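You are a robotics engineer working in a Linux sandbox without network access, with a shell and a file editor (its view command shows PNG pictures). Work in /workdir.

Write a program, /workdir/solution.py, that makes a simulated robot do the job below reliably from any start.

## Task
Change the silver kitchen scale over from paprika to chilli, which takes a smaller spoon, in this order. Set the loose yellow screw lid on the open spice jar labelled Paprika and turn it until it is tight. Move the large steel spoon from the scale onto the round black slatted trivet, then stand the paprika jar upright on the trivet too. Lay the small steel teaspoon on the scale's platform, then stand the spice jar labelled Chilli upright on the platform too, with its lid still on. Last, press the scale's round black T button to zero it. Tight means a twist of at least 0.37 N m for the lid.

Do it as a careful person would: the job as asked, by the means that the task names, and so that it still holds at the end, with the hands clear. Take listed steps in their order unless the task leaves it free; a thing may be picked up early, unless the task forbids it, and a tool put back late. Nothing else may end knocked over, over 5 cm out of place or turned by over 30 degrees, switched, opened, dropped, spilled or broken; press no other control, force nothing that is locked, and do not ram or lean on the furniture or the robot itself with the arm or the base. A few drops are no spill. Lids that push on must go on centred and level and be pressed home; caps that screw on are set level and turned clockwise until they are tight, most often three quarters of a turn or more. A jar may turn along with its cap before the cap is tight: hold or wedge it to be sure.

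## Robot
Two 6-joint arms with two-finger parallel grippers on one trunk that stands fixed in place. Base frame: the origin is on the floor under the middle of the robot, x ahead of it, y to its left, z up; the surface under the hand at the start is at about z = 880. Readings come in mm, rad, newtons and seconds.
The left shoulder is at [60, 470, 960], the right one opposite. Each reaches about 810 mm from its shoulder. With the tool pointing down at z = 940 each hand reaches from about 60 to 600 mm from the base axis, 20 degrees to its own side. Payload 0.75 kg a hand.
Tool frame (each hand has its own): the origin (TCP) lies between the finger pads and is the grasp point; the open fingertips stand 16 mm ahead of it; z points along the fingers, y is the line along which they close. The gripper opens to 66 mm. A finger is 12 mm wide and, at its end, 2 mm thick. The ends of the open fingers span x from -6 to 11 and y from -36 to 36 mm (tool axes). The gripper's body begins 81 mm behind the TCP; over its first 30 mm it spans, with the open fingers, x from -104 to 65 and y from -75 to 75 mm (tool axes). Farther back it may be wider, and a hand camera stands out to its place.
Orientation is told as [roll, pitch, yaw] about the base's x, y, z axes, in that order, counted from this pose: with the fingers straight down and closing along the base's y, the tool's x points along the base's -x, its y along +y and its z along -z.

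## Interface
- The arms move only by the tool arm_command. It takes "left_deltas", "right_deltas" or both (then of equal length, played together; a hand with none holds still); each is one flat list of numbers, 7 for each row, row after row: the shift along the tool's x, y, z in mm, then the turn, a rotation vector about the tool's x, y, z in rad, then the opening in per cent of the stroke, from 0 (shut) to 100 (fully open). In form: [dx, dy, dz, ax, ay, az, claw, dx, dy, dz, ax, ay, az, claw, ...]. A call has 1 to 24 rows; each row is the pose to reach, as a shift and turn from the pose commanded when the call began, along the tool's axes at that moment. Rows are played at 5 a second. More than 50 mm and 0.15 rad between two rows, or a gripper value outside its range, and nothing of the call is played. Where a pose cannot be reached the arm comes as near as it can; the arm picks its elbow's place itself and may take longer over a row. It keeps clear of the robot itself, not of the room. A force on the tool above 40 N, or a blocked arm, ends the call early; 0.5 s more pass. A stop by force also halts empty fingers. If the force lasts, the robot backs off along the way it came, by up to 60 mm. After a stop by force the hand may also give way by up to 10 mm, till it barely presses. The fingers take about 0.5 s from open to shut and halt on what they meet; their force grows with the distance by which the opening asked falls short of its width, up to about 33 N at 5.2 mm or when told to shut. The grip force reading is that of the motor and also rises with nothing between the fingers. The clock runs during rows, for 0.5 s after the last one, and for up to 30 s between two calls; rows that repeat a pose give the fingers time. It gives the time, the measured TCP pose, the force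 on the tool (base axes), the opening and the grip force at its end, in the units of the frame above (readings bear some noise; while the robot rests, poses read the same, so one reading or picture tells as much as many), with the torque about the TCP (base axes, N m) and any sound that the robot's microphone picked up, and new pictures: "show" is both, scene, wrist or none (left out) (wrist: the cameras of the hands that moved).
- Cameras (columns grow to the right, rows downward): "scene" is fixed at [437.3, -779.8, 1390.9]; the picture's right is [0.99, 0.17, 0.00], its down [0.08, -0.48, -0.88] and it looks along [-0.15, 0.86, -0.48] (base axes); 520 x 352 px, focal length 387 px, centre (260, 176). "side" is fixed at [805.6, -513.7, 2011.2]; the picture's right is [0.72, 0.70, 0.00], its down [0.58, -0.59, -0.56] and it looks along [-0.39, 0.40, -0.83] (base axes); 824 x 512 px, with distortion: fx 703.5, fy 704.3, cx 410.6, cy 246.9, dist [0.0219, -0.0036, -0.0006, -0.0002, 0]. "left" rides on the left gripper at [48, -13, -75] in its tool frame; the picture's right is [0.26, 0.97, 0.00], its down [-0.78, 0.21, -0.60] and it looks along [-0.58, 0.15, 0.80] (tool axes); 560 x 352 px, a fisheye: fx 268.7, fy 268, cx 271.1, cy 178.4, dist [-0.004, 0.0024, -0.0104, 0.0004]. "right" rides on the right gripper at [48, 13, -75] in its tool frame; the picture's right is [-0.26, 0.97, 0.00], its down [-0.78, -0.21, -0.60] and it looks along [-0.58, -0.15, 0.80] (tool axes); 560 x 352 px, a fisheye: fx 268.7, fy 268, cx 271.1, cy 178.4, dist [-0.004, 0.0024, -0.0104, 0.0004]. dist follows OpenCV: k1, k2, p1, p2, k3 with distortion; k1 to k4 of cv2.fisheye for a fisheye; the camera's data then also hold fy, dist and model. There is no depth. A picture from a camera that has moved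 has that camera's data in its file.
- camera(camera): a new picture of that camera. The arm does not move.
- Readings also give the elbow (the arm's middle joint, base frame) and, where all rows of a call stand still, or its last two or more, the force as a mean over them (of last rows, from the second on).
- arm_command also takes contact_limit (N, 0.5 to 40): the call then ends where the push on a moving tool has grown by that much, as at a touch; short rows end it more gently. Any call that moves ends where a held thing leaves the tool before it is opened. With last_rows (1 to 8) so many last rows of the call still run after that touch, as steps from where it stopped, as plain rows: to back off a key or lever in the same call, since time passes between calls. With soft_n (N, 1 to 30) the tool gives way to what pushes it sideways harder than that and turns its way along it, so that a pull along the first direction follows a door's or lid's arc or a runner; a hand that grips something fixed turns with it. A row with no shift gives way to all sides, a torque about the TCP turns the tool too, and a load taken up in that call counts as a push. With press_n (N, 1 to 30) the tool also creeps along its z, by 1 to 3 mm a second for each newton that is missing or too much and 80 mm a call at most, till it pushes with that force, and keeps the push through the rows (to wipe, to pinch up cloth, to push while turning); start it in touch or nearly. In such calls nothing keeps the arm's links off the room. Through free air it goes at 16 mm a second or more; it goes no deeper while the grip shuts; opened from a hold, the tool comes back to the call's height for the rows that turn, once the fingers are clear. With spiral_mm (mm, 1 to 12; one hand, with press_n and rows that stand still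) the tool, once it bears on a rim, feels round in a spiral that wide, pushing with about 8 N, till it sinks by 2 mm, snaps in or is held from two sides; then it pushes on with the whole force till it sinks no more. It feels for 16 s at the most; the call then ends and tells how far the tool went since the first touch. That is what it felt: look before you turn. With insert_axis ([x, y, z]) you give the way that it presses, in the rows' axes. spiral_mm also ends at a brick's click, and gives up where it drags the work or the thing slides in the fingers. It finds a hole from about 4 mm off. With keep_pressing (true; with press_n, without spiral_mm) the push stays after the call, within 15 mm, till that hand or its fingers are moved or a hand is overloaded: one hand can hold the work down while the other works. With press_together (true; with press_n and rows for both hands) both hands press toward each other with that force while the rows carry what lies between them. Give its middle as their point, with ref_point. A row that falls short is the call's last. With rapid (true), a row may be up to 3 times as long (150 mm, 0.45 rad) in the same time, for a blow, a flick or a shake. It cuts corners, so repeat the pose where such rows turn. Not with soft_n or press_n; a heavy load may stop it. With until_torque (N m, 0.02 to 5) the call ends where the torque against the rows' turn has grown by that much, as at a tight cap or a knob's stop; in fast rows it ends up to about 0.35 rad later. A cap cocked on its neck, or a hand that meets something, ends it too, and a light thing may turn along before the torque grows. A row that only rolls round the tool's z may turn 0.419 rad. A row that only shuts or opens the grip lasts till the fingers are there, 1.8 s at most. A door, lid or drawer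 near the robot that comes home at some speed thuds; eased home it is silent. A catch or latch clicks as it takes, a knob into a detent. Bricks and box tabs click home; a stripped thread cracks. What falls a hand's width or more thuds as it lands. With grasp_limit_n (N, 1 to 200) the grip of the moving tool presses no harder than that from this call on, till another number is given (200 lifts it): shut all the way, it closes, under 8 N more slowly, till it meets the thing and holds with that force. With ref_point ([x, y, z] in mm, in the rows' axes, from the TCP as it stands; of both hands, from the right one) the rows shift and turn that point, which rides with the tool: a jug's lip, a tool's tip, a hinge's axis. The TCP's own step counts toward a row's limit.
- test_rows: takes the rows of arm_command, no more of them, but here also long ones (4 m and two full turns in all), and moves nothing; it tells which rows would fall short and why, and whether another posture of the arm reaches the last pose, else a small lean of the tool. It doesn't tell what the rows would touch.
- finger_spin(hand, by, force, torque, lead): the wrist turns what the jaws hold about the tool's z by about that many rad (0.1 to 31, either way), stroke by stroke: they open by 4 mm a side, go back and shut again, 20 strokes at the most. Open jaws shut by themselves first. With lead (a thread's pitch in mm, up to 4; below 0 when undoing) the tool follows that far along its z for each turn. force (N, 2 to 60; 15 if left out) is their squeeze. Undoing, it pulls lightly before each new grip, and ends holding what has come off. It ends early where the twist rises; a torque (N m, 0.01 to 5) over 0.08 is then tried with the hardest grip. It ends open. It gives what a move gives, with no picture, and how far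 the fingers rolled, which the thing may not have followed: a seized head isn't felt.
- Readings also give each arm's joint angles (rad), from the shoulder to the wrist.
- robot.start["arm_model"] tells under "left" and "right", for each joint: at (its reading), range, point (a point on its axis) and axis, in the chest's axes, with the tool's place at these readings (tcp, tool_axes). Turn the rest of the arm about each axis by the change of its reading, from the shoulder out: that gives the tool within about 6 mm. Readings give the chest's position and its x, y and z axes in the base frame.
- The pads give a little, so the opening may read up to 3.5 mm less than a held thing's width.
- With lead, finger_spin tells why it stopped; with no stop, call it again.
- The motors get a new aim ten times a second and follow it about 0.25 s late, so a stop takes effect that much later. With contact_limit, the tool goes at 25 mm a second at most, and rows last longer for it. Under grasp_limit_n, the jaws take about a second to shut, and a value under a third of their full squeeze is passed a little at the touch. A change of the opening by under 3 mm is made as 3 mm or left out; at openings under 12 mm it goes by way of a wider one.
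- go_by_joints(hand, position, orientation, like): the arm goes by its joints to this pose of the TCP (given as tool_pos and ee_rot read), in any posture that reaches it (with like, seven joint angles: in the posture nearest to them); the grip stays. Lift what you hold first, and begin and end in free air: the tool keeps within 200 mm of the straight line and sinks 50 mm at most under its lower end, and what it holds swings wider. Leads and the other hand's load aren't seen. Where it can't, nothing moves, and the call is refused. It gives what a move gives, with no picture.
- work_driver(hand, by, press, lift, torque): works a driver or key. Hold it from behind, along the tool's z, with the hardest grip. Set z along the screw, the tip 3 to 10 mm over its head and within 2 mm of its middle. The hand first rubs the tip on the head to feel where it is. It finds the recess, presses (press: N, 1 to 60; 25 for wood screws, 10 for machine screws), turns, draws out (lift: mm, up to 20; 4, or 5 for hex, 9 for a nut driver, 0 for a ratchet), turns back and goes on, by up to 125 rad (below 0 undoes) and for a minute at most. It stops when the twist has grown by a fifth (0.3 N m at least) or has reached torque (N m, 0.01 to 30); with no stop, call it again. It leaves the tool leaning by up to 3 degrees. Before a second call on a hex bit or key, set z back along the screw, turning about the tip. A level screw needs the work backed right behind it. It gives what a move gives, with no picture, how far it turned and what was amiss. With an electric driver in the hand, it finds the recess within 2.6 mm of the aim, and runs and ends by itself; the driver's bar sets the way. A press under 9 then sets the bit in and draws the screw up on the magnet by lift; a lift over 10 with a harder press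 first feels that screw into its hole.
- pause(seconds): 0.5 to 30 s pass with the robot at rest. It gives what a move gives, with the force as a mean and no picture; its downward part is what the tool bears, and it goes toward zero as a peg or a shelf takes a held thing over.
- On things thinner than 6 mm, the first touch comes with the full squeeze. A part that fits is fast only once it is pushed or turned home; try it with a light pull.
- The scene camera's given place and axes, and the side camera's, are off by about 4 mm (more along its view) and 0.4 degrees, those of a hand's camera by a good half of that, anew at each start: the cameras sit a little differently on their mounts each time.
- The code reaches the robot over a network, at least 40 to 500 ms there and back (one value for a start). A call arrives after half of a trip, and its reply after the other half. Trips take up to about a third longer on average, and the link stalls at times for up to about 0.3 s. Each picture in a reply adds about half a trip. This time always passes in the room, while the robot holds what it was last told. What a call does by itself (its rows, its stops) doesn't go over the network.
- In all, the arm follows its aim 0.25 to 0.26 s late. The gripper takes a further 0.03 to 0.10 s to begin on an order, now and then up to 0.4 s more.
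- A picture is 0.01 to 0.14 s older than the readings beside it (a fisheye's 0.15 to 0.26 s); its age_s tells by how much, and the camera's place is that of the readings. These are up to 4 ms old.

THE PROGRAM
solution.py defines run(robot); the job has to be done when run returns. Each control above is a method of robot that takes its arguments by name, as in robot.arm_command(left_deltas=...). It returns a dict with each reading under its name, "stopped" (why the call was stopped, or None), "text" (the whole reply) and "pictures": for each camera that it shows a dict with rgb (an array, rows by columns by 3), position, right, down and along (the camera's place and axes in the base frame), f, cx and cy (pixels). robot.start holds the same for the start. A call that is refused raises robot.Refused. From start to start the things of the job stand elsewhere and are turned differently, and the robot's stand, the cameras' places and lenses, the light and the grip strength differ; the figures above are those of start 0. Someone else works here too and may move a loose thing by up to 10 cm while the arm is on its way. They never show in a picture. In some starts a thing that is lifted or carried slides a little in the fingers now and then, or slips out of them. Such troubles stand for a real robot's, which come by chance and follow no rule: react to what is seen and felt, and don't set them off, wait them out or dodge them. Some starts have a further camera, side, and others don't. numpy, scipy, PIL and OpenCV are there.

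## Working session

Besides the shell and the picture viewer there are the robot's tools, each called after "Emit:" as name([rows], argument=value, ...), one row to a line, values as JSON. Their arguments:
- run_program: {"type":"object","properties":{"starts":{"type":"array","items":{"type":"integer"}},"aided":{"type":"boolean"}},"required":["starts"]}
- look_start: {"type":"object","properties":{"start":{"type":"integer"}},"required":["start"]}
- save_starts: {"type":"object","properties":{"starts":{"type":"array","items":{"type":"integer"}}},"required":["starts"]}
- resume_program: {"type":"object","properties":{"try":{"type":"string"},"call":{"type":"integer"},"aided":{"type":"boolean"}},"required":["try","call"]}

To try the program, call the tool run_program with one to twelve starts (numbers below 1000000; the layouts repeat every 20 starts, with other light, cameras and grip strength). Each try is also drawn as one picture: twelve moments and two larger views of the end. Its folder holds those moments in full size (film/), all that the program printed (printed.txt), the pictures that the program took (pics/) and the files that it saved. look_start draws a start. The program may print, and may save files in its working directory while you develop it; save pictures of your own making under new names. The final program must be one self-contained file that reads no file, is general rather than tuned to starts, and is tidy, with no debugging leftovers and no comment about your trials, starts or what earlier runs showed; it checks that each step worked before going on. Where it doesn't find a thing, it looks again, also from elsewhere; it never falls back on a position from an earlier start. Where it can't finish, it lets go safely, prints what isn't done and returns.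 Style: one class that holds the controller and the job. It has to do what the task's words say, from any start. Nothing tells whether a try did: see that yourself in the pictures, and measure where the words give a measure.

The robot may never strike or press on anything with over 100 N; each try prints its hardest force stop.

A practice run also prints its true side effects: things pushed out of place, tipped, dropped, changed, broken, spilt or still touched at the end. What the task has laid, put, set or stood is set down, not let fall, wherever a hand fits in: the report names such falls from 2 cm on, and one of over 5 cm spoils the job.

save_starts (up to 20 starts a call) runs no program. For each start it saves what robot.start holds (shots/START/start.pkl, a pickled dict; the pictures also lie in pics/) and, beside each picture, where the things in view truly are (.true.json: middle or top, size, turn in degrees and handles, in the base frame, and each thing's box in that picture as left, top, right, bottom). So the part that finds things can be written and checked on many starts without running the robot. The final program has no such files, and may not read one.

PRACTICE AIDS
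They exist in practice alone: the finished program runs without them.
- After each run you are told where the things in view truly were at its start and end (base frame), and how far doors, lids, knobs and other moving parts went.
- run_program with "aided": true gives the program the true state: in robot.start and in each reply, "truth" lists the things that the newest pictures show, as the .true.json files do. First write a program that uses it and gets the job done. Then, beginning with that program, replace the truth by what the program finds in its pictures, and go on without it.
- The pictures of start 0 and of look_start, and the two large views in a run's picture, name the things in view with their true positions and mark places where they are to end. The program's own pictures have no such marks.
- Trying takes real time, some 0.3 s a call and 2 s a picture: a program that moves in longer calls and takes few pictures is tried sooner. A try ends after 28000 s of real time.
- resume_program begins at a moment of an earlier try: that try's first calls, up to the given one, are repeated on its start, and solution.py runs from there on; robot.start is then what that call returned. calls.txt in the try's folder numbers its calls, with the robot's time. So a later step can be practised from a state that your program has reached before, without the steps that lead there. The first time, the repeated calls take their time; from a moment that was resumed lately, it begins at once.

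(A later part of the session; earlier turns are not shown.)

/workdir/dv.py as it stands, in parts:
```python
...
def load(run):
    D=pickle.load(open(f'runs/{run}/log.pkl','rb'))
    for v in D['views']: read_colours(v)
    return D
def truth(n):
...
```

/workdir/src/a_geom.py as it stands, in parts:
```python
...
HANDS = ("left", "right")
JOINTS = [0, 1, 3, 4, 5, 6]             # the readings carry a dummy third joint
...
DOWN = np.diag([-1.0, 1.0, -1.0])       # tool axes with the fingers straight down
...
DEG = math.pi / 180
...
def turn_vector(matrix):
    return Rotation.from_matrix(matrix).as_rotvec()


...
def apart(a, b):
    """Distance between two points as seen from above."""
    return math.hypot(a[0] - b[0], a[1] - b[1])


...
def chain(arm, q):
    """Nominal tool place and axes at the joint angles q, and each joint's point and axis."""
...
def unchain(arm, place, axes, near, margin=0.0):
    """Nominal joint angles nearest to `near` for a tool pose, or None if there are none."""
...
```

View /workdir/start0/pics/000_side.png

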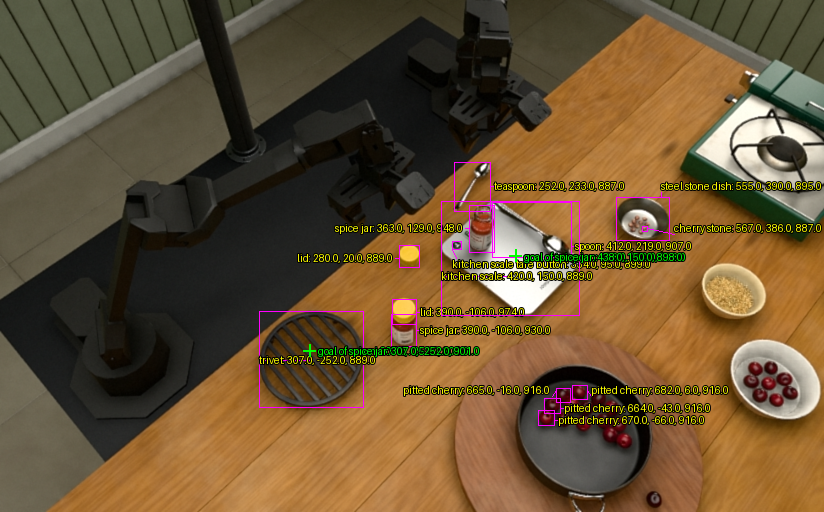

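```bash
cd /workdir && python3 - <<'E'
from dv import *
for n in range(20):
    T=truth(n)
    print(n,' '.join(f"{k[:6]}({T[k][0][0]:.0f},{T[k][0][1]:.0f}"+(f",{T[k][1]/DEG:.0f})" if k in('spoon','teaspoon','trivet') else ')') for k in ('kitchen scale','paprika','spoon','teaspoon','chilli','lid','trivet') if k in T))
E
ls runs/004_start0; cat runs/004_start0/printed.txt | tail -70; sed -n 1,12p runs/004_start0/calls.txt
```

```text
0 kitche(420,150) paprik(363,129) spoon(412,219,-2) teaspo(252,233,103) chilli(390,-106) lid(280,20) trivet(307,-252,-4)
1 kitche(420,200) paprik(365,162) spoon(430,250,0) teaspo(232,216,63) chilli(376,27) lid(280,70) trivet(324,-179,59)
2 kitche(420,200) paprik(390,174) spoon(489,210,107) teaspo(233,329,-82) chilli(304,-130) lid(280,70) trivet(335,-283,-103)
3 kitche(420,200) paprik(430,143) spoon(408,248,9) teaspo(241,238,130) chilli(258,-35) lid(280,70) trivet(303,-264,106)
4 kitche(420,200) paprik(409,171) spoon(430,250,0) teaspo(244,213,-94) chilli(389,72) lid(280,70) trivet(348,-258,-98)
5 kitche(420,200) paprik(362,177) spoon(487,194,93) teaspo(253,174,-111) chilli(295,-13) lid(280,70) trivet(283,-200,-20)
6 kitche(420,250) paprik(417,188) spoon(422,282,-167) teaspo(267,312,99) chilli(428,14) lid(280,120) trivet(280,-186,-89)
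7 kitche(420,250) paprik(379,209) spoon(408,277,-1) teaspo(230,260,-87) chilli(407,67) lid(280,120) trivet(326,-109,-5)
8 kitche(420,250) paprik(365,201) spoon(421,290,-161) teaspo(254,346,70) chilli(302,-30) lid(280,120) trivet(291,-241,74)
9 kitche(420,200) paprik(402,164) spoon(430,250,0) teaspo(260,240,-70) chilli(225,-19) lid(280,70) trivet(269,-179,92)
10 kitche(470,200) paprik(473,197) spoon(471,266,175) teaspo(291,238,-76) chilli(350,-59) lid(330,70) trivet(386,-241,-71)
11 kitche(470,150) paprik(414,113) spoon(520,151,114) teaspo(303,199,-114) chilli(436,-46) lid(330,20) trivet(375,-212,-109)
12 kitche(420,200) paprik(422,176) spoon(430,250,0) teaspo(240,188,-111) chilli(271,-54) lid(280,70) trivet(400,-220,-90)
13 kitche(420,200) paprik(431,137) spoon(451,254,13) teaspo(270,200,-90) chilli(291,-29) lid(280,70) trivet(340,-188,13)
14 kitche(420,250) paprik(435,191) spoon(430,300,0) teaspo(249,254,109) chilli(373,-33) lid(280,120) trivet(350,-210,172)
15 kitche(420,200) paprik(374,159) spoon(427,233,8) teaspo(225,171,86) chilli(424,8) lid(280,70) trivet(293,-157,-172)
16 kitche(420,150) paprik(444,124) spoon(430,200,0) teaspo(229,181,85) chilli(239,-110) lid(280,20) trivet(355,-281,2)
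17 kitche(420,200) paprik(377,133) spoon(430,250,0) teaspo(270,200,-90) chilli(336,-52) lid(280,70) trivet(293,-240,76)
18 kitche(420,250) paprik(385,209) spoon(430,300,0) teaspo(237,364,104) chilli(355,50) lid(280,120) trivet(331,-267,8)
19 kitche(420,200) paprik(433,149) spoon(447,262,-2) teaspo(231,204,76) chilli(396,59) lid(280,70) trivet(317,-179,52)
calls.txt
film
film.png
log.pkl
pics
printed.txt
solution.py
  look 10 left fingers 100 [-0.07 -0.08 -0.11] [ 0.01  0.06 -0.  ]
66.0
  look 11 right fingers 103 [-0.1   0.06 -0.2 ] [ 0.13 -0.06  0.05]
40.0
  look 12 left fingers 122 [0.34 0.07 0.15] [-0.07 -0.07 -0.02]
40.0
  look 13 right fingers 102 [0.03 0.13 0.25] [ 0.12 -0.07  0.04]
17.0
  look 14 left fingers 113 [0.02 0.33 0.02] [-0.04  0.03 -0.02]
17.0
  look 15 right fingers 88 [ 0.16  0.01 -0.12] [ 0.07  0.03 -0.01]
0.0
  look 16 left fingers 119 [0.3  0.12 0.16] [-0.06 -0.06 -0.  ]
0.0
  look 17 right fingers 94 [-0.29  0.3  -0.07] [ 0.08 -0.02  0.08]
66.0
  look 18 left fingers 128 [0.44 0.31 0.31] [-0.02 -0.11  0.08]
66.0
  look 19 right fingers 112 [-0.17 -0.19 -0.42] [0.04 0.   0.01]
swing left [ 363.  129. 1045.] err [ 1.07  2.   -0.08] [ 0.34 -0.01 -0.02] [ 0.34 -0.05  0.27  0.13  0.04  0.67  0.26 -1.23 -0.16 -0.21 -0.44 -0.02]
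settled 1 [ 0.2   0.22 -0.4 ]
  look 20 left close 92 [ 0.16 -0.59  0.27] [ 0.12 -0.07  0.03]
swing left [ 363.  129. 1045.] err [-0.2  -2.58 -6.65] [ 0.36  0.47 -0.11] [ 0.34 -0.05  0.21  0.22  0.04  0.32  0.26 -1.77 -0.16 -0.21 -0.33 -0.02]
settled 3 [-0.38 -0.33  0.34]
  look 21 left close 87 [ 0.55  0.27 -0.3 ] [ 0.1  -0.05  0.02]
swing left [ 363.  129. 1045.] err [-0.15 -1.63  0.65] [-0.19 -0.16 -0.34] [ 0.21 -0.11  0.21  0.31  0.04  0.46  0.09 -2.1   0.01 -0.21 -0.33  0.19]
settled 3 [0.38 0.68 0.05]
  look 22 left close 105 [-0.09 -0.42  0.11] [ 0.03  0.08 -0.02]
swing left [ 323.  169. 1030.] err [0.25 1.21 4.64] [-0.44 -0.36  0.33] [ 0.2  -0.11  0.5   0.31  0.04  0.48  0.09 -1.73  0.01 -0.09 -0.43 -0.05]
settled 5 [ 0.23 -0.46 -0.49]
  look 23 left close 75 [ 0.07 -0.43  0.22] [ 0.13 -0.12 -0.07]
swing left [ 252.  233. 1040.] err [-1.14  2.28 -0.67] [ 0.11 -0.32  0.59] [ 0.1   0.03  0.5   0.28  0.22  0.45  0.09 -1.43 -0.53 -0.26 -0.49 -0.43]
settled 4 [ 0.48 -0.55  0.22]
  look 24 left close 119 [ 0.26 -0.63  0.1 ] [ 0.05 -0.07  0.06]
swing left [252. 233. 960.] err [-0.49  1.36 -0.32] [ 0.15 -0.3  -0.45] [ 0.1   0.5   0.25  0.26  0.39  0.37 -0.   -1.43 -0.74 -0.01 -0.38 -0.27]
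settled 1 [-0.56  0.61  0.49]
  look 25 left close 244 [-0.23 -0.16 -0.15] [0.11 0.01 0.02]
swing left [252. 233. 960.] err [ 2.   -1.87  0.31] [-0.28  0.07 -0.26] [ 0.26  0.33  0.25  0.2   0.3   0.37 -0.   -1.43 -0.79 -0.01 -0.27 -0.27]
settled 5 [-0.21  0.55 -1.57]
  look 26 left close 225 [-0.2   0.15  0.62] [-0.02  0.05 -0.07]
swing left [ 300.  380. 1060.] err [ 0.37 -1.33  3.68] [-0.27 -0.22  0.05] [ 0.46  0.28  0.66  0.2  -0.08  0.21 -0.15 -1.39 -0.68 -0.01 -0.21 -0.43]
settled 5 [-0.11  0.88 -1.02]
  look 27 left close 120 [-0.25  0.23  0.08] [-0.12 -0.01 -0.05]
swing left [ 330.  330. 1040.] err [-2.56 -0.82  0.71] [ 0.41  0.2  -0.68] [ 0.47  0.25  0.7   0.21 -0.08  0.86 -0.11 -1.   -0.52 -0.58 -0.94 -0.12]
settled 4 [-0.06  0.21 -0.08]
  look 28 left close 154 [-0.06  0.13 -0.11] [0.14 0.01 0.  ]
swing left [ 330.  330. 1100.] err [ 3.79 -0.11  0.07] [ 0.86 -0.62 -0.53] [ 0.65  0.05  0.51  0.21 -0.25  1.76  0.09 -0.97 -0.08 -0.64 -0.91  0.05]
settled 5 [ 0.25 -0.1   1.94]
  look 29 left close 131 [-0.14 -0.05 -0.52] [-0.05  0.06  0.08]
swing right [ 307. -252. 1020.] err [1.3  3.3  3.52] [ 0.48 -0.55 -0.09] [ 0.31  0.68 -0.28 -0.75  0.7  -0.22  0.27 -0.27 -0.76 -0.7   0.78 -0.25]
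settled 2 [ 0.05  0.89 -0.05]
  look 30 right close 95 [ 0.73 -0.62  0.05] [-0.14  0.03 -0.17]
swing right [ 307. -252.  960.] err [ 0.41 -0.11  0.29] [-0.16  0.08  0.29] [ 0.31  0.6  -0.06 -0.75  0.81 -0.02  0.02 -0.27 -0.76 -0.7   0.61 -0.38]
settled 0 [ 0.41 -0.11  0.29]
  look 31 right close 284 [ 0.79 -0.35  0.44] [-0.02  0.02 -0.13]
swing right [ 307. -252. 1060.] err [-2.01 -0.7  -4.03] [-0.38  0.2   0.21] [ 0.31  0.6  -0.55 -0.63  0.81 -0.02 -0.13 -0.18 -0.76 -0.7   0.74 -0.36]
settled 3 [ 0.31 -0.57  0.36]
  look 32 right close 110 [ 0.07  0.22 -0.45] [-0.03 -0.02  0.11]
swing right [ 280. -170. 1060.] err [1.2  3.05 4.82] [-0.1  -1.17 -0.08] [-0.18  0.43 -0.02 -0.51  0.87  1.8  -0.2  -0.18 -1.26 -1.7   0.63 -0.36]
settled 5 [ 3.32 -2.9  -1.3 ]
  look 33 right close 17 [ 0.14 -0.42 -0.19] [-0.12  0.02 -0.09]
swing right [ 280. -200. 1090.] err [ 2.38 -5.06  3.59] [ 0.16 -0.54 -1.16] [-0.3   0.95 -0.15 -0.29  1.16  1.8  -0.28 -1.09 -1.38 -1.7   0.75 -0.69]
settled 5 [2.27 0.88 0.97]
  look 34 right close 139 [-0.44 -0.53 -0.04] [-0.25  0.16  0.05]
swing right [ 280.   20. 1030.] err [ 8.04  0.83 -0.72] [-0.72 -1.14 -2.36] [ 0.26  0.26 -0.39 -0.31  1.16  0.4  -0.28 -1.09  0.2  -0.51 -0.01 -0.69]
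settled 5 [ 3.67 -0.61 -1.01]
  look 35 right close 74 [ 0.05 -0.25  0.2 ] [-0.33  0.08 -0.02]
swing right [280.  20. 950.] err [-0.67 -0.5   0.33] [-0.25  0.22  0.07] [ 0.18  0.26  1.25  0.25  0.06  0.4  -0.16 -2.3   0.61 -0.   -0.26 -0.59]
settled 0 [-0.67 -0.5   0.33]
  look 36 right close 119 [ 0.68 -0.74  0.53] [-0.24 -0.06 -0.16]
1 1.7 s arm_command
2 1.9 s camera
3 2.2 s camera
4 4.5 s arm_command
5 4.7 s camera
6 5.1 s camera
7 8.7 s arm_command
8 8.9 s camera
9 9.3 s camera
10 13.4 s arm_command
11 13.7 s camera
12 14.0 s camera
```

```bash
cd /workdir && cat > t9.py <<'E'
from dv import *
D=load('004_start0')
for h in HANDS:
    a=D['arms'][h];E=[];Q=[]
    for c,k,o,aim in D['log']:
        q=np.array(o[h+'_joint angles'])[JOINTS]
        p,R,_,_=chain(a,q)
        Rm=Rotation.from_euler('xyz',o[h+'_ee_rot']).as_matrix()@DOWN
        E.append(np.r_[np.array(o[h+'_tool_pos'])-p,np.degrees(turn_vector(Rm@R.T))])
        q2=unchain(a,np.array(o[h+'_tool_pos']),Rm,q);Q.append(np.degrees(q2-q))
    E=np.array(E);Q=np.array(Q);print(h,E.mean(0),E.std(0),abs(E).max(0));print(Q.mean(0),Q.std(0),abs(Q).max(0))
    print(np.degrees(a.range))
print(D['log'][5][2])
print(D['start']['text'][:1500])
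print([ (k, {x:(y if x!='rgb' else 0) for x,y in v.items()}) for k,v in D['start']['pictures'].items() if k=='left'])
E
python3 t9.py; ls runs/003_start0; cat t7.py | head -60
```

```text
left [-0.09  0.16  0.08  0.02  0.    0.03] [0.22 0.21 0.28 0.06 0.06 0.05] [0.63 0.55 0.72 0.15 0.12 0.16]
[-0.02 -0.03  0.01 -0.02  0.03  0.01] [0.05 0.04 0.05 0.07 0.05 0.08] [0.11 0.15 0.14 0.34 0.14 0.36]
[[-175.  175.]
 [-104.   70.]
 [   2.  178.]
 [-175.  175.]
 [-105.  126.]
 [-175.  175.]]
right [ 0.02  0.09  0.05  0.02  0.01 -0.01] [0.19 0.16 0.24 0.05 0.06 0.04] [0.52 0.46 0.79 0.14 0.13 0.16]
[-0.    0.03 -0.03  0.01  0.01  0.02] [0.04 0.04 0.04 0.12 0.05 0.12] [0.12 0.14 0.2  0.85 0.15 0.86]
[[-175.  175.]
 [-104.   70.]
 [   2.  178.]
 [-175.  175.]
 [-105.  126.]
 [-175.  175.]]
{'stopped': None, 'clock': 23.0, 'left_tool_pos': [326.3, 341.0, 1098.7], 'left_ee_rot': [-0.003, 0.04, -1.082], 'left_ft_force': [11.7, -6.2, 8.0], 'left_mean force': [12.95, -6.25, 8.83], 'left_moment': [0.12, 0.45, -0.03], 'left_finger_gap': 66.0, 'left_finger_force': 0.0, 'left_joint angles': [0.464, -0.18, 0.0, 1.642, -0.021, 1.714, -0.621], 'left_elbow': [64.2, 468.0, 1266.1], 'right_tool_pos': [324.7, -326.4, 1101.4], 'right_ee_rot': [0.063, -0.038, 1.005], 'right_ft_force': [8.9, 4.7, 4.2], 'right_mean force': [9.46, 4.85, 4.2], 'right_moment': [0.01, -0.01, 0.02], 'right_finger_gap': 66.0, 'right_finger_force': 0.1, 'right_joint angles': [0.449, -0.187, 0.0, 1.641, 0.073, 1.688, -0.55], 'right_elbow': [62.9, -468.9, 1266.0], "left joints allow a turn about the tool's z of": [2.443, -3.665], 'chest position': [-0.0, -0.1, 960.0], 'chest axes': [[1.0, 0.0, 0.0], [0.0, 1.0, 0.0], [0.0, 0.0, 1.0]], 'truth': [{'name': 'spice jar', 'centre': [363.0, 129.0, 948.0], 'size': [43.0, 43.0, 100.0],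 'yaw': 0.0, 'tilt': 0, 'foot_top_z': [898.0, 998.0]}, {'name': 'spoon', 'centre': [412.0, 219.0, 907.0], 'size': [189.0, 39.0, 18.0], 'yaw': -2.0, 'tilt': 0, 'foot_top_z': [898.0, 916.0], 'handles': [[386.0, 220.0, 906.0]]}, {'name': 'trivet', 'centre': [307.0, -252.0, 889.0], 'size': [180.0, 180.0, 18.0], 'yaw': -4.0, 'tilt': 0, 'foot_top_z': [880.0, 898.0]}, {'name': 'teaspoon', 'centre': [252.0, 233.0, 887.0], 'size': [140.0, 29.0, 14.0], 'yaw': 103.0, 'tilt': 0, 'foot_top_z': [880.0, 894.0], 'handles': [[256.0, 214.0, 887.0]]}, {'name': 'kitchen scale pan', 'top': [438.0, 150.0, 898.0], 'size': [146.0, 140.0], 'yaw': -90.0}, {'name': 'spice jar', 'centre': [390.0, -106.0, 930.0], 'size': [43.0, 43.0, 100.0], 'yaw': -40.0, 'tilt': 0, 'foot_top_z': [880.0, 980.0]}, {'name': 'kitchen scale tare button', 'centre': [334.0, 95.0, 899.0], 'handles': [[334.0, 95.0, 901.0]], 'moves': 'slides', 'axis': [0.0, 0.0, -1.0], 'now': -0.0, 'shut_open': [0.0, 2.0]}, {'name': 'lid', 'centre': [390.0, -106.0, 974.0], 'size': [39.0, 39.0, 18.0], 'yaw': -40.0, 'tilt': 0, 'foot_top_z': [965.0, 983.0]}, {'name': 'kitchen scale', 'centre': [420.0, 150.0, 889.0], 'size': [170.0, 220.0, 18.0], 'yaw': -90.0, 'tilt': 0, 'foot_top_z': [880.0, 898.0]}, {'name': 'cherry stone', 'centre': [544.0, 374.0, 887.0], 'size': [10.0, 9.0, 6.0], 'yaw': 4.0, 'tilt': 13, 'foot_top_z': [883.0, 891.0]}, {'name': 'cherry stone', 'centre': [544.0, 386.0, 887.0], 'size': [10.0, 9.0, 6.0], 'yaw': -43.0, 'tilt': 13, 'foot_top_z': [883.0, 891.0]}, {'name': 'cherry stone', 'centre': [554.0, 368.0, 887.0], 'size': [10.0, 9.0, 6.0], 'yaw': -168.0, 'tilt': 13, 'foot_top_z': [883.0, 891.0]}, {'name': 'steel stone dish', 'centre': [555.0, 390.0, 895.0], 'size': [100.0, 98.0, 29.0], 'yaw': -90.0, 'tilt': 0, 'foot_top_z': [880.0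, 909.0]}, {'name': 'cherry stone', 'centre': [567.0, 386.0, 887.0], 'size': [10.0, 9.0, 6.0], 'yaw': -74.0, 'tilt': 13, 'foot_top_z': [883.0, 891.0]}, {'name': 'lid', 'centre': [280.0, 20.0, 889.0], 'size': [39.0, 39.0, 18.0], 'yaw': -90.0, 'tilt': 0, 'foot_top_z': [880.0, 898.0]}, {'name': 'lime', 'centre': [683.0, -392.0, 925.0], 'size': [57.0, 62.0, 55.0], 'yaw': -92.0, 'tilt': 16, 'foot_top_z': [887.0, 964.0]}]}
clock: 0.0
left_tool_pos: [301.9, 185.3, 1105.9]
left_ee_rot: [0.007, 0.007, -0.002]
left_ft_force: [-0.5, 0.0, 0.0]
left_moment: [-0.02, -0.02, -0.01]
left_finger_gap: 66.0
left_finger_force: 0.0
left_joint angles: [0.866, 0.068, 0.0, 1.333, 0.002, 1.751, 0.864]
left_elbow: [112.0, 409.0, 1255.0]
right_tool_pos: [282.0, -67.8, 1104.6]
right_ee_rot: [-0.009, 0.009, 0.004]
right_ft_force: [0.8, 0.9, 1.2]
right_moment: [-0.02, 0.02, 0.01]
right_finger_gap: 66.0
right_finger_force: 0.0
right_joint angles: [1.065, 0.422, 0.0, 0.827, 0.003, 1.906, 1.063]
right_elbow: [146.1, -314.9, 1208.9]
chest position: [-0.0, -0.1, 960.0]
chest axes: [[1.0, -0.0002, 0.0], [0.0002, 1.0, 0.0], [0.0, 0.0, 1.0]]
[('left', {'position': array([ 254.6,  173.1, 1180.4]), 'right': array([-0.25,  0.97,  0.01]), 'down': array([0.78, 0.2 , 0.59]), 'along': array([ 0.57,  0.16, -0.81]), 'f': 268.7, 'cx': 271.1, 'cy': 178.4, 'fy': 268.0, 'dist': array([-0.  ,  0.  , -0.01,  0.  ]), 'model': 'fisheye', 'age_s': 0.201, 'rgb': 0})]
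calls.txt
film
film.png
log.pkl
pics
printed.txt
solution.py
from lib import *
D=pickle.load(open('runs/004_start0/log.pkl','rb'))
out=[]
for h in HANDS:
    V=[v for v in D['views'][10:20] if v.arm.hand==h][:3]
    a=V[0].arm
    for v in V: v.place=np.array([47.6,-12.6 if h=='left' else 12.6,-74.6]);v.axes=a.camera_axes
    imgs=[-np.sqrt(blur(v.rgb[...,0].astype(np.float32),0.5)) for v in V]
    for s in (-1,1):
        def outline(x):
            r=[]
            for v in V:
                g=v.gap/2
                A=np.array([x[0],s*(g+x[1]),x[2]]);B=np.array([x[3],s*(g+x[1]),x[4]])
                C=np.array([x[5],s*(g+x[6]),-15]);E=np.array([x[7],s*(g+x[8]),-5])
                P=[];O=[];cen=project(v,(A+B+C+E)/4)
                for p,q,n in ((A,B,8),(B,C,20),(A,E,20)):
                    t=np.linspace(.15,.85,n)[:,None];u=project(v,p+t*(q-p));d=unit(u[-1]-u[0]);nn=np.array([d[1],-d[0]])
                    if nn@(u.mean(0)-cen)<0: nn=-nn
                    P.append(u);O.append(u+nn)
                r.append((np.vstack(P),np.vstack(O)))
            return r
        x,f=fit_outline(outline,[9,0,16,-2,16,-7,0,16,2],[3,2,3,3,3,4,3,4,3],imgs,[14,10,6,3,2,2],0.5)
        print(h,s,x,f,[v.gap for v in V])
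        for v,(P,O) in zip(V,outline(x)):
            c=P[:8].mean(0).astype(int);im=cv2.resize(v.rgb[c[1]-25:c[1]+55,c[0]-35:c[0]+35,::-1],None,fx=4,fy=4,interpolation=cv2.INTER_CUBIC)
            for p in P: cv2.circle(im,tuple(((p-c+[35.5,25.5])*4).astype(int)),1,(0,255,0),-1)
            out.append(im)
cv2.imwrite('tmp/a.png',np.vstack([np.hstack(out[:6]),np.hstack(out[6:])]))
```

```bash
cd /workdir && cat > t10.py <<'E'
from dv import *
D=load('004_start0')
def qof(a,o,h):
    q=np.array(o[h+'_joint angles'])[JOINTS]
    Rm=Rotation.from_euler('xyz',o[h+'_ee_rot']).as_matrix()@DOWN
    return unchain(a,np.array(o[h+'_tool_pos']),Rm,q)
h='left';a=D['arms'][h];last=qof(a,D['start'],h)
for c,k,o,aim in D['log']:
    q=qof(a,o,h)
    if h+'_deltas' in k:
        qa=unchain(a,*aim[h][0],q)
        p,_,pts,_=chain(a,q);L=apart((pts[2]+pts[4]+p)/3,pts[1])
        print(len(k[h+'_deltas'])//7,'%3.0f'%L,' '.join('%6.1f'%x for x in np.degrees(q-last)),'|',' '.join('%5.2f'%x for x in np.degrees(qa-q)),'|',np.array(o[h+'_moment']))
    last=q
E
python3 t10.py
```

```text
5 176   -7.2  -18.3   17.4    3.7    3.4   -6.4 | -0.11 -0.81  0.50 -0.05  0.55 -0.17 | [-0.17 -0.41  0.07]
7 306   17.8   24.0  -21.4   -4.0   -5.1    7.0 |  0.23 -0.01 -0.09  0.08 -0.60  0.45 | [ 0.37  0.32 -0.08]
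14 197  -38.6  -22.4   20.7    7.8   -5.6  -97.7 | -0.03 -1.15  0.35  0.08 -0.43 -0.10 | [ 0.31  0.39 -0.02]
16 344   11.3   31.1  -35.3   -7.5   11.3  -69.5 |  0.22 -0.07 -0.22 -0.13  0.00 -0.15 | [-0.25 -0.24  0.03]
18 201   -6.2  -28.7   36.2   -1.3   -6.0   81.5 |  0.42 -1.17  0.16 -0.20 -0.14  0.71 | [ 0.09  0.42 -0.03]
2 201   -0.0   -0.1    0.2    0.0   -0.1    0.1 |  0.47 -1.12 -0.01 -0.20 -0.03  0.64 | [ 0.12  0.45 -0.03]
2 201   -0.1   -0.0    0.0    0.0    0.0    0.0 |  0.55 -1.07 -0.10 -0.25 -0.02  0.60 | [ 0.07  0.36 -0.04]
2 201   -0.1    0.0   -0.0   -0.0    0.0   -0.1 |  0.58 -1.04 -0.11 -0.20 -0.01  0.53 | [0.12 0.37 0.01]
2 200    0.0   -0.0   -0.0    0.0    0.0    0.0 |  0.61 -0.94 -0.19 -0.22  0.10  0.55 | [ 0.07  0.34 -0.02]
2 200    0.1   -0.0   -0.0   -0.2    0.0   -0.0 |  0.52 -0.91 -0.16 -0.01  0.05  0.60 | [-0.05 -0.35  0.01]
17 356   21.6   30.7  -29.0   -0.2   -1.3  -69.0 |  0.36 -0.01 -0.16  0.19 -0.53  0.01 | [0.26 0.13 0.06]
2 356    0.2    0.0   -0.0    0.0   -0.1    0.6 |  0.29 -0.04 -0.17  0.35 -0.62  0.26 | [ 0.32  0.11 -0.04]
17 354    0.0   -0.3    1.6    0.6   -0.9   89.7 |  0.14 -1.94  0.21  0.16 -0.29  0.28 | [-0.26 -0.41 -0.04]
2 353    0.0   -0.4   -0.0   -0.5    0.2    0.1 |  0.10 -2.11 -0.19  0.14  0.03  0.15 | [-0.06 -0.21  0.04]
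2 352   -0.2   -0.2    0.0    0.3    0.1   -0.5 |  0.15 -2.12 -0.21  0.27 -0.05  0.25 | [-0.13 -0.25  0.04]
2 352    0.0   -0.2   -0.0    0.1   -0.1    0.3 |  0.12 -2.10 -0.19  0.28 -0.32  0.32 | [ 0.43  0.2  -0.01]
17 354    0.7    0.4   -0.8    0.2    0.0   90.3 |  0.20 -0.15  0.06  0.11 -0.32  0.61 | [-0.41 -0.29 -0.01]
2 354    0.0   -0.0    0.0   -0.0   -0.0    0.2 | -0.01 -0.13  0.36  0.16 -0.28  0.52 | [ 0.18  0.34 -0.02]
2 354    0.0    0.1   -0.0    0.0    0.1    0.2 | -0.02 -0.21  0.53  0.12 -0.35  0.27 | [ 0.02 -0.14 -0.05]
2 353   -0.0   -0.1    0.1   -0.2    0.2    0.2 |  0.02 -2.19  0.51  0.00 -0.57  0.04 | [0.07 0.15 0.03]
16 229    1.2  -30.6   46.4   -3.6  -46.2  -72.3 |  0.12 -1.47  0.47  0.01 -0.53 -0.11 | [0.32 0.39 0.09]
2 230    0.0    0.3   -0.0    0.2   -0.0   -0.4 |  0.07  0.22  0.56  0.33 -0.62  0.05 | [0.36 0.31 0.02]
2 231   -0.0    0.4    0.3    0.2   -0.3    0.4 |  0.09  0.08  0.28  0.17 -0.26  0.15 | [-0.26 -0.36 -0.07]
2 231    0.0    0.1   -0.0   -0.4    0.3    0.0 |  0.07 -0.01 -0.20  0.13 -0.15 -0.25 | [-0.4  -0.18 -0.04]
2 232   -0.1    0.1   -0.2    0.6   -0.3   -0.7 |  0.18 -0.07 -0.10 -0.06 -0.36  0.27 | [0.41 0.22 0.05]
2 232   -0.0   -0.1   -0.1   -0.1    0.0    0.0 |  0.19 -1.84 -0.01 -0.38 -0.41  0.60 | [-0.38 -0.19  0.03]
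7 198    0.8   -0.8   -6.5    2.9   37.1  -14.9 |  0.03 -1.30 -0.70  0.37  0.26 -0.62 | [-0.29 -0.29  0.01]
2 199    0.1    0.3   -0.4    0.3    0.2   -0.7 | -0.17  0.28 -0.79  0.34  0.28 -0.43 | [-0.33 -0.35  0.01]
2 199   -0.1    0.0   -0.2   -0.0    0.2   -0.1 | -0.09  0.38 -0.73  0.34  0.21 -0.35 | [-0.33 -0.31  0.05]
2 200   -0.1    0.1    0.0    0.1   -0.5    0.2 | -0.05  0.41 -0.76  0.21 -0.18  0.40 | [ 0.37  0.3  -0.09]
2 201   -0.1    0.1   -0.1   -0.0    0.1   -0.5 |  0.08  0.31 -0.66  0.25  0.45  0.01 | [-0.29 -0.38  0.03]
5 204    0.1    3.0   12.7   -0.5  -15.4  -19.9 | -0.03  0.60  0.12  0.09 -0.37 -0.34 | [0.32 0.36 0.07]
2 205   -0.1    0.1   -0.3    0.2    0.3    0.5 | -0.06  0.67 -0.84  0.38  0.21 -0.08 | [-0.27 -0.39 -0.08]
17 208    0.4    0.5   -0.6    0.5   -0.4   89.6 |  0.33  0.26 -0.33  0.14 -0.24  0.57 | [-0.37 -0.19 -0.02]
2 206    0.0   -0.4    0.2   -0.3   -0.0    0.6 |  0.47 -1.34  0.45  0.06 -0.22  0.33 | [0.15 0.23 0.02]
2 206    0.1   -0.0    0.1    0.1    0.0    0.1 |  0.53 -1.30  0.42 -0.01 -0.23  0.26 | [ 0.36  0.31 -0.02]
2 205    0.2    0.1    0.3   -0.1    0.3   -0.4 |  0.34  0.35  0.13  0.09  0.07 -0.02 | [-0.28 -0.36 -0.03]
2 207    0.0    0.0   -0.4   -0.1   -0.3    0.6 |  0.30  0.35 -0.64  0.15 -0.22  0.04 | [0.31 0.36 0.01]
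2 206   -0.0    0.0    0.4    0.0   -0.2   -0.4 |  0.32  0.30  0.16  0.14 -0.06 -0.18 | [0.22 0.17 0.05]
8 106  -30.5  -25.9    4.0   -0.3    1.8  -60.0 | -0.22 -1.32  0.85  0.07 -0.22 -0.58 | [-0.08 -0.4   0.  ]
2 104   -0.4   -0.4    0.6    0.0   -0.1   -0.5 |  0.00 -0.97  0.72  0.05 -0.53 -0.31 | [0.26 0.42 0.02]
2 107   -0.3    0.6    0.2    0.2   -0.4   -0.5 |  0.26  0.13  0.52 -0.19 -0.32  0.17 | [0.19 0.17 0.04]
2 105    0.3   -0.4    0.0    0.0    0.0    0.3 |  0.55 -1.11  0.50 -0.31 -0.33  0.50 | [-0.1   0.01 -0.03]
2 106   -0.1    0.1   -0.5   -0.1    0.0   -0.0 |  0.65  0.31 -0.36 -0.43 -0.37  0.70 | [0.08 0.23 0.04]
2 106   -0.1    0.0    0.4    0.0   -0.0   -0.1 |  0.81  0.35  0.56 -0.67 -0.33  1.08 | [-0.14 -0.1   0.02]
7  99    4.7   -6.4   18.6    8.4  -41.3  -11.4 |  0.35 -0.80  0.68  0.27 -1.14 -0.17 | [ 0.25  0.47 -0.05]
2  99   -0.6    0.1    0.3    0.2   -0.8    0.5 |  0.20  0.62  0.46  0.09 -0.97  0.61 | [ 0.3  0.4 -0.1]
2 101    0.0    0.4   -0.3    0.4   -0.1   -1.6 |  0.77  0.48 -0.47 -1.14 -0.84  1.27 | [ 0.23  0.31 -0.05]
2 102    0.1    0.2   -0.3   -0.6    0.6    0.7 |  0.84  0.32 -0.21 -0.95 -0.54  1.45 | [-0.19 -0.35  0.05]
2 101    0.2   -0.2    0.3    0.0   -0.4    0.7 |  0.87 -0.95  0.52 -1.13 -0.97  1.53 | [ 0.32  0.4  -0.07]
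12 204    2.9   29.4  -48.2   -9.5   67.9  -22.2 |  0.45  0.03  0.00 -0.30 -0.14  0.11 | [-0.32 -0.34 -0.01]
2 204   -0.7    0.1   -0.1    1.2    0.1    1.3 |  0.35 -1.44  1.05  0.07 -0.18  0.66 | [-0.03 -0.31  0.01]
2 203    0.5   -0.1    0.4   -0.6   -0.0   -1.2 |  0.40 -1.75  1.06 -0.22 -0.17  0.12 | [-0.33 -0.35  0.03]
2 200   -0.2   -0.5    0.6    0.4   -0.1    0.0 |  0.15 -1.51  0.61  0.12 -0.08  0.09 | [0.22 0.16 0.05]
2 200   -0.0   -0.0   -0.1    0.0    0.1   -0.0 |  0.10 -1.46 -0.40  0.09 -0.17  0.11 | [-0.07 -0.01 -0.02]
2 201   -0.0    0.1   -0.6    0.0    0.2    0.7 |  0.13  0.15 -0.08  0.08 -0.39  0.28 | [-0.05 -0.25 -0.02]
```

```bash
cd /workdir && cat t8.py && python3 t8.py | tail -50
```

```text
from dv import *
D=load('004_start0');V=D['views'];T=truth(0)
ims=[]
c,y=T['teaspoon']
for k in (24,25,26): ims.append(patch(V[k],at_height(c,888),heading(y),heading(y+90*DEG),200,50,4))
ims.append(patch(V[20],c,heading(y),UP,200,50,4))
c,y=T['spoon']
for k in (21,23,26): ims.append(patch(V[k],at_height(c,908),heading(y),heading(y+90*DEG),200,50,4))
ims.append(patch(V[36],c,heading(y),UP,200,50,4))
tile(ims,2,'tmp/b.png')
ims=[]
for k,n in ((36,'paprika'),(23,'paprika'),(25,'paprika'),(34,'chilli'),(32,'chilli')):
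    c=T[n][0];b=bearing(c-V[k].place);ims.append(patch(V[k],c,heading(b-90*DEG),UP,80,130,4))
a=np.hstack(ims)
ims=[patch(V[30],at_height(T['trivet'][0],897),heading(T['trivet'][1]),heading(T['trivet'][1]+90*DEG),200,200,2.6),patch(V[4],at_height(T['kitchen scale'][0],898),heading(-90*DEG),heading(0),200,240,2.16),patch(V[36],at_height(T['lid'][0],898),heading(0),heading(90*DEG),60,60,8.66)]
b=np.hstack([i[:518] for i in ims]);c=cv2.imread('tmp/b.png')
pad=lambda i:np.pad(i,((0,0),(0,1600-i.shape[1]),(0,0)))
cv2.imwrite('tmp/a.png',np.vstack([pad(c),pad(a),pad(b)]))
```

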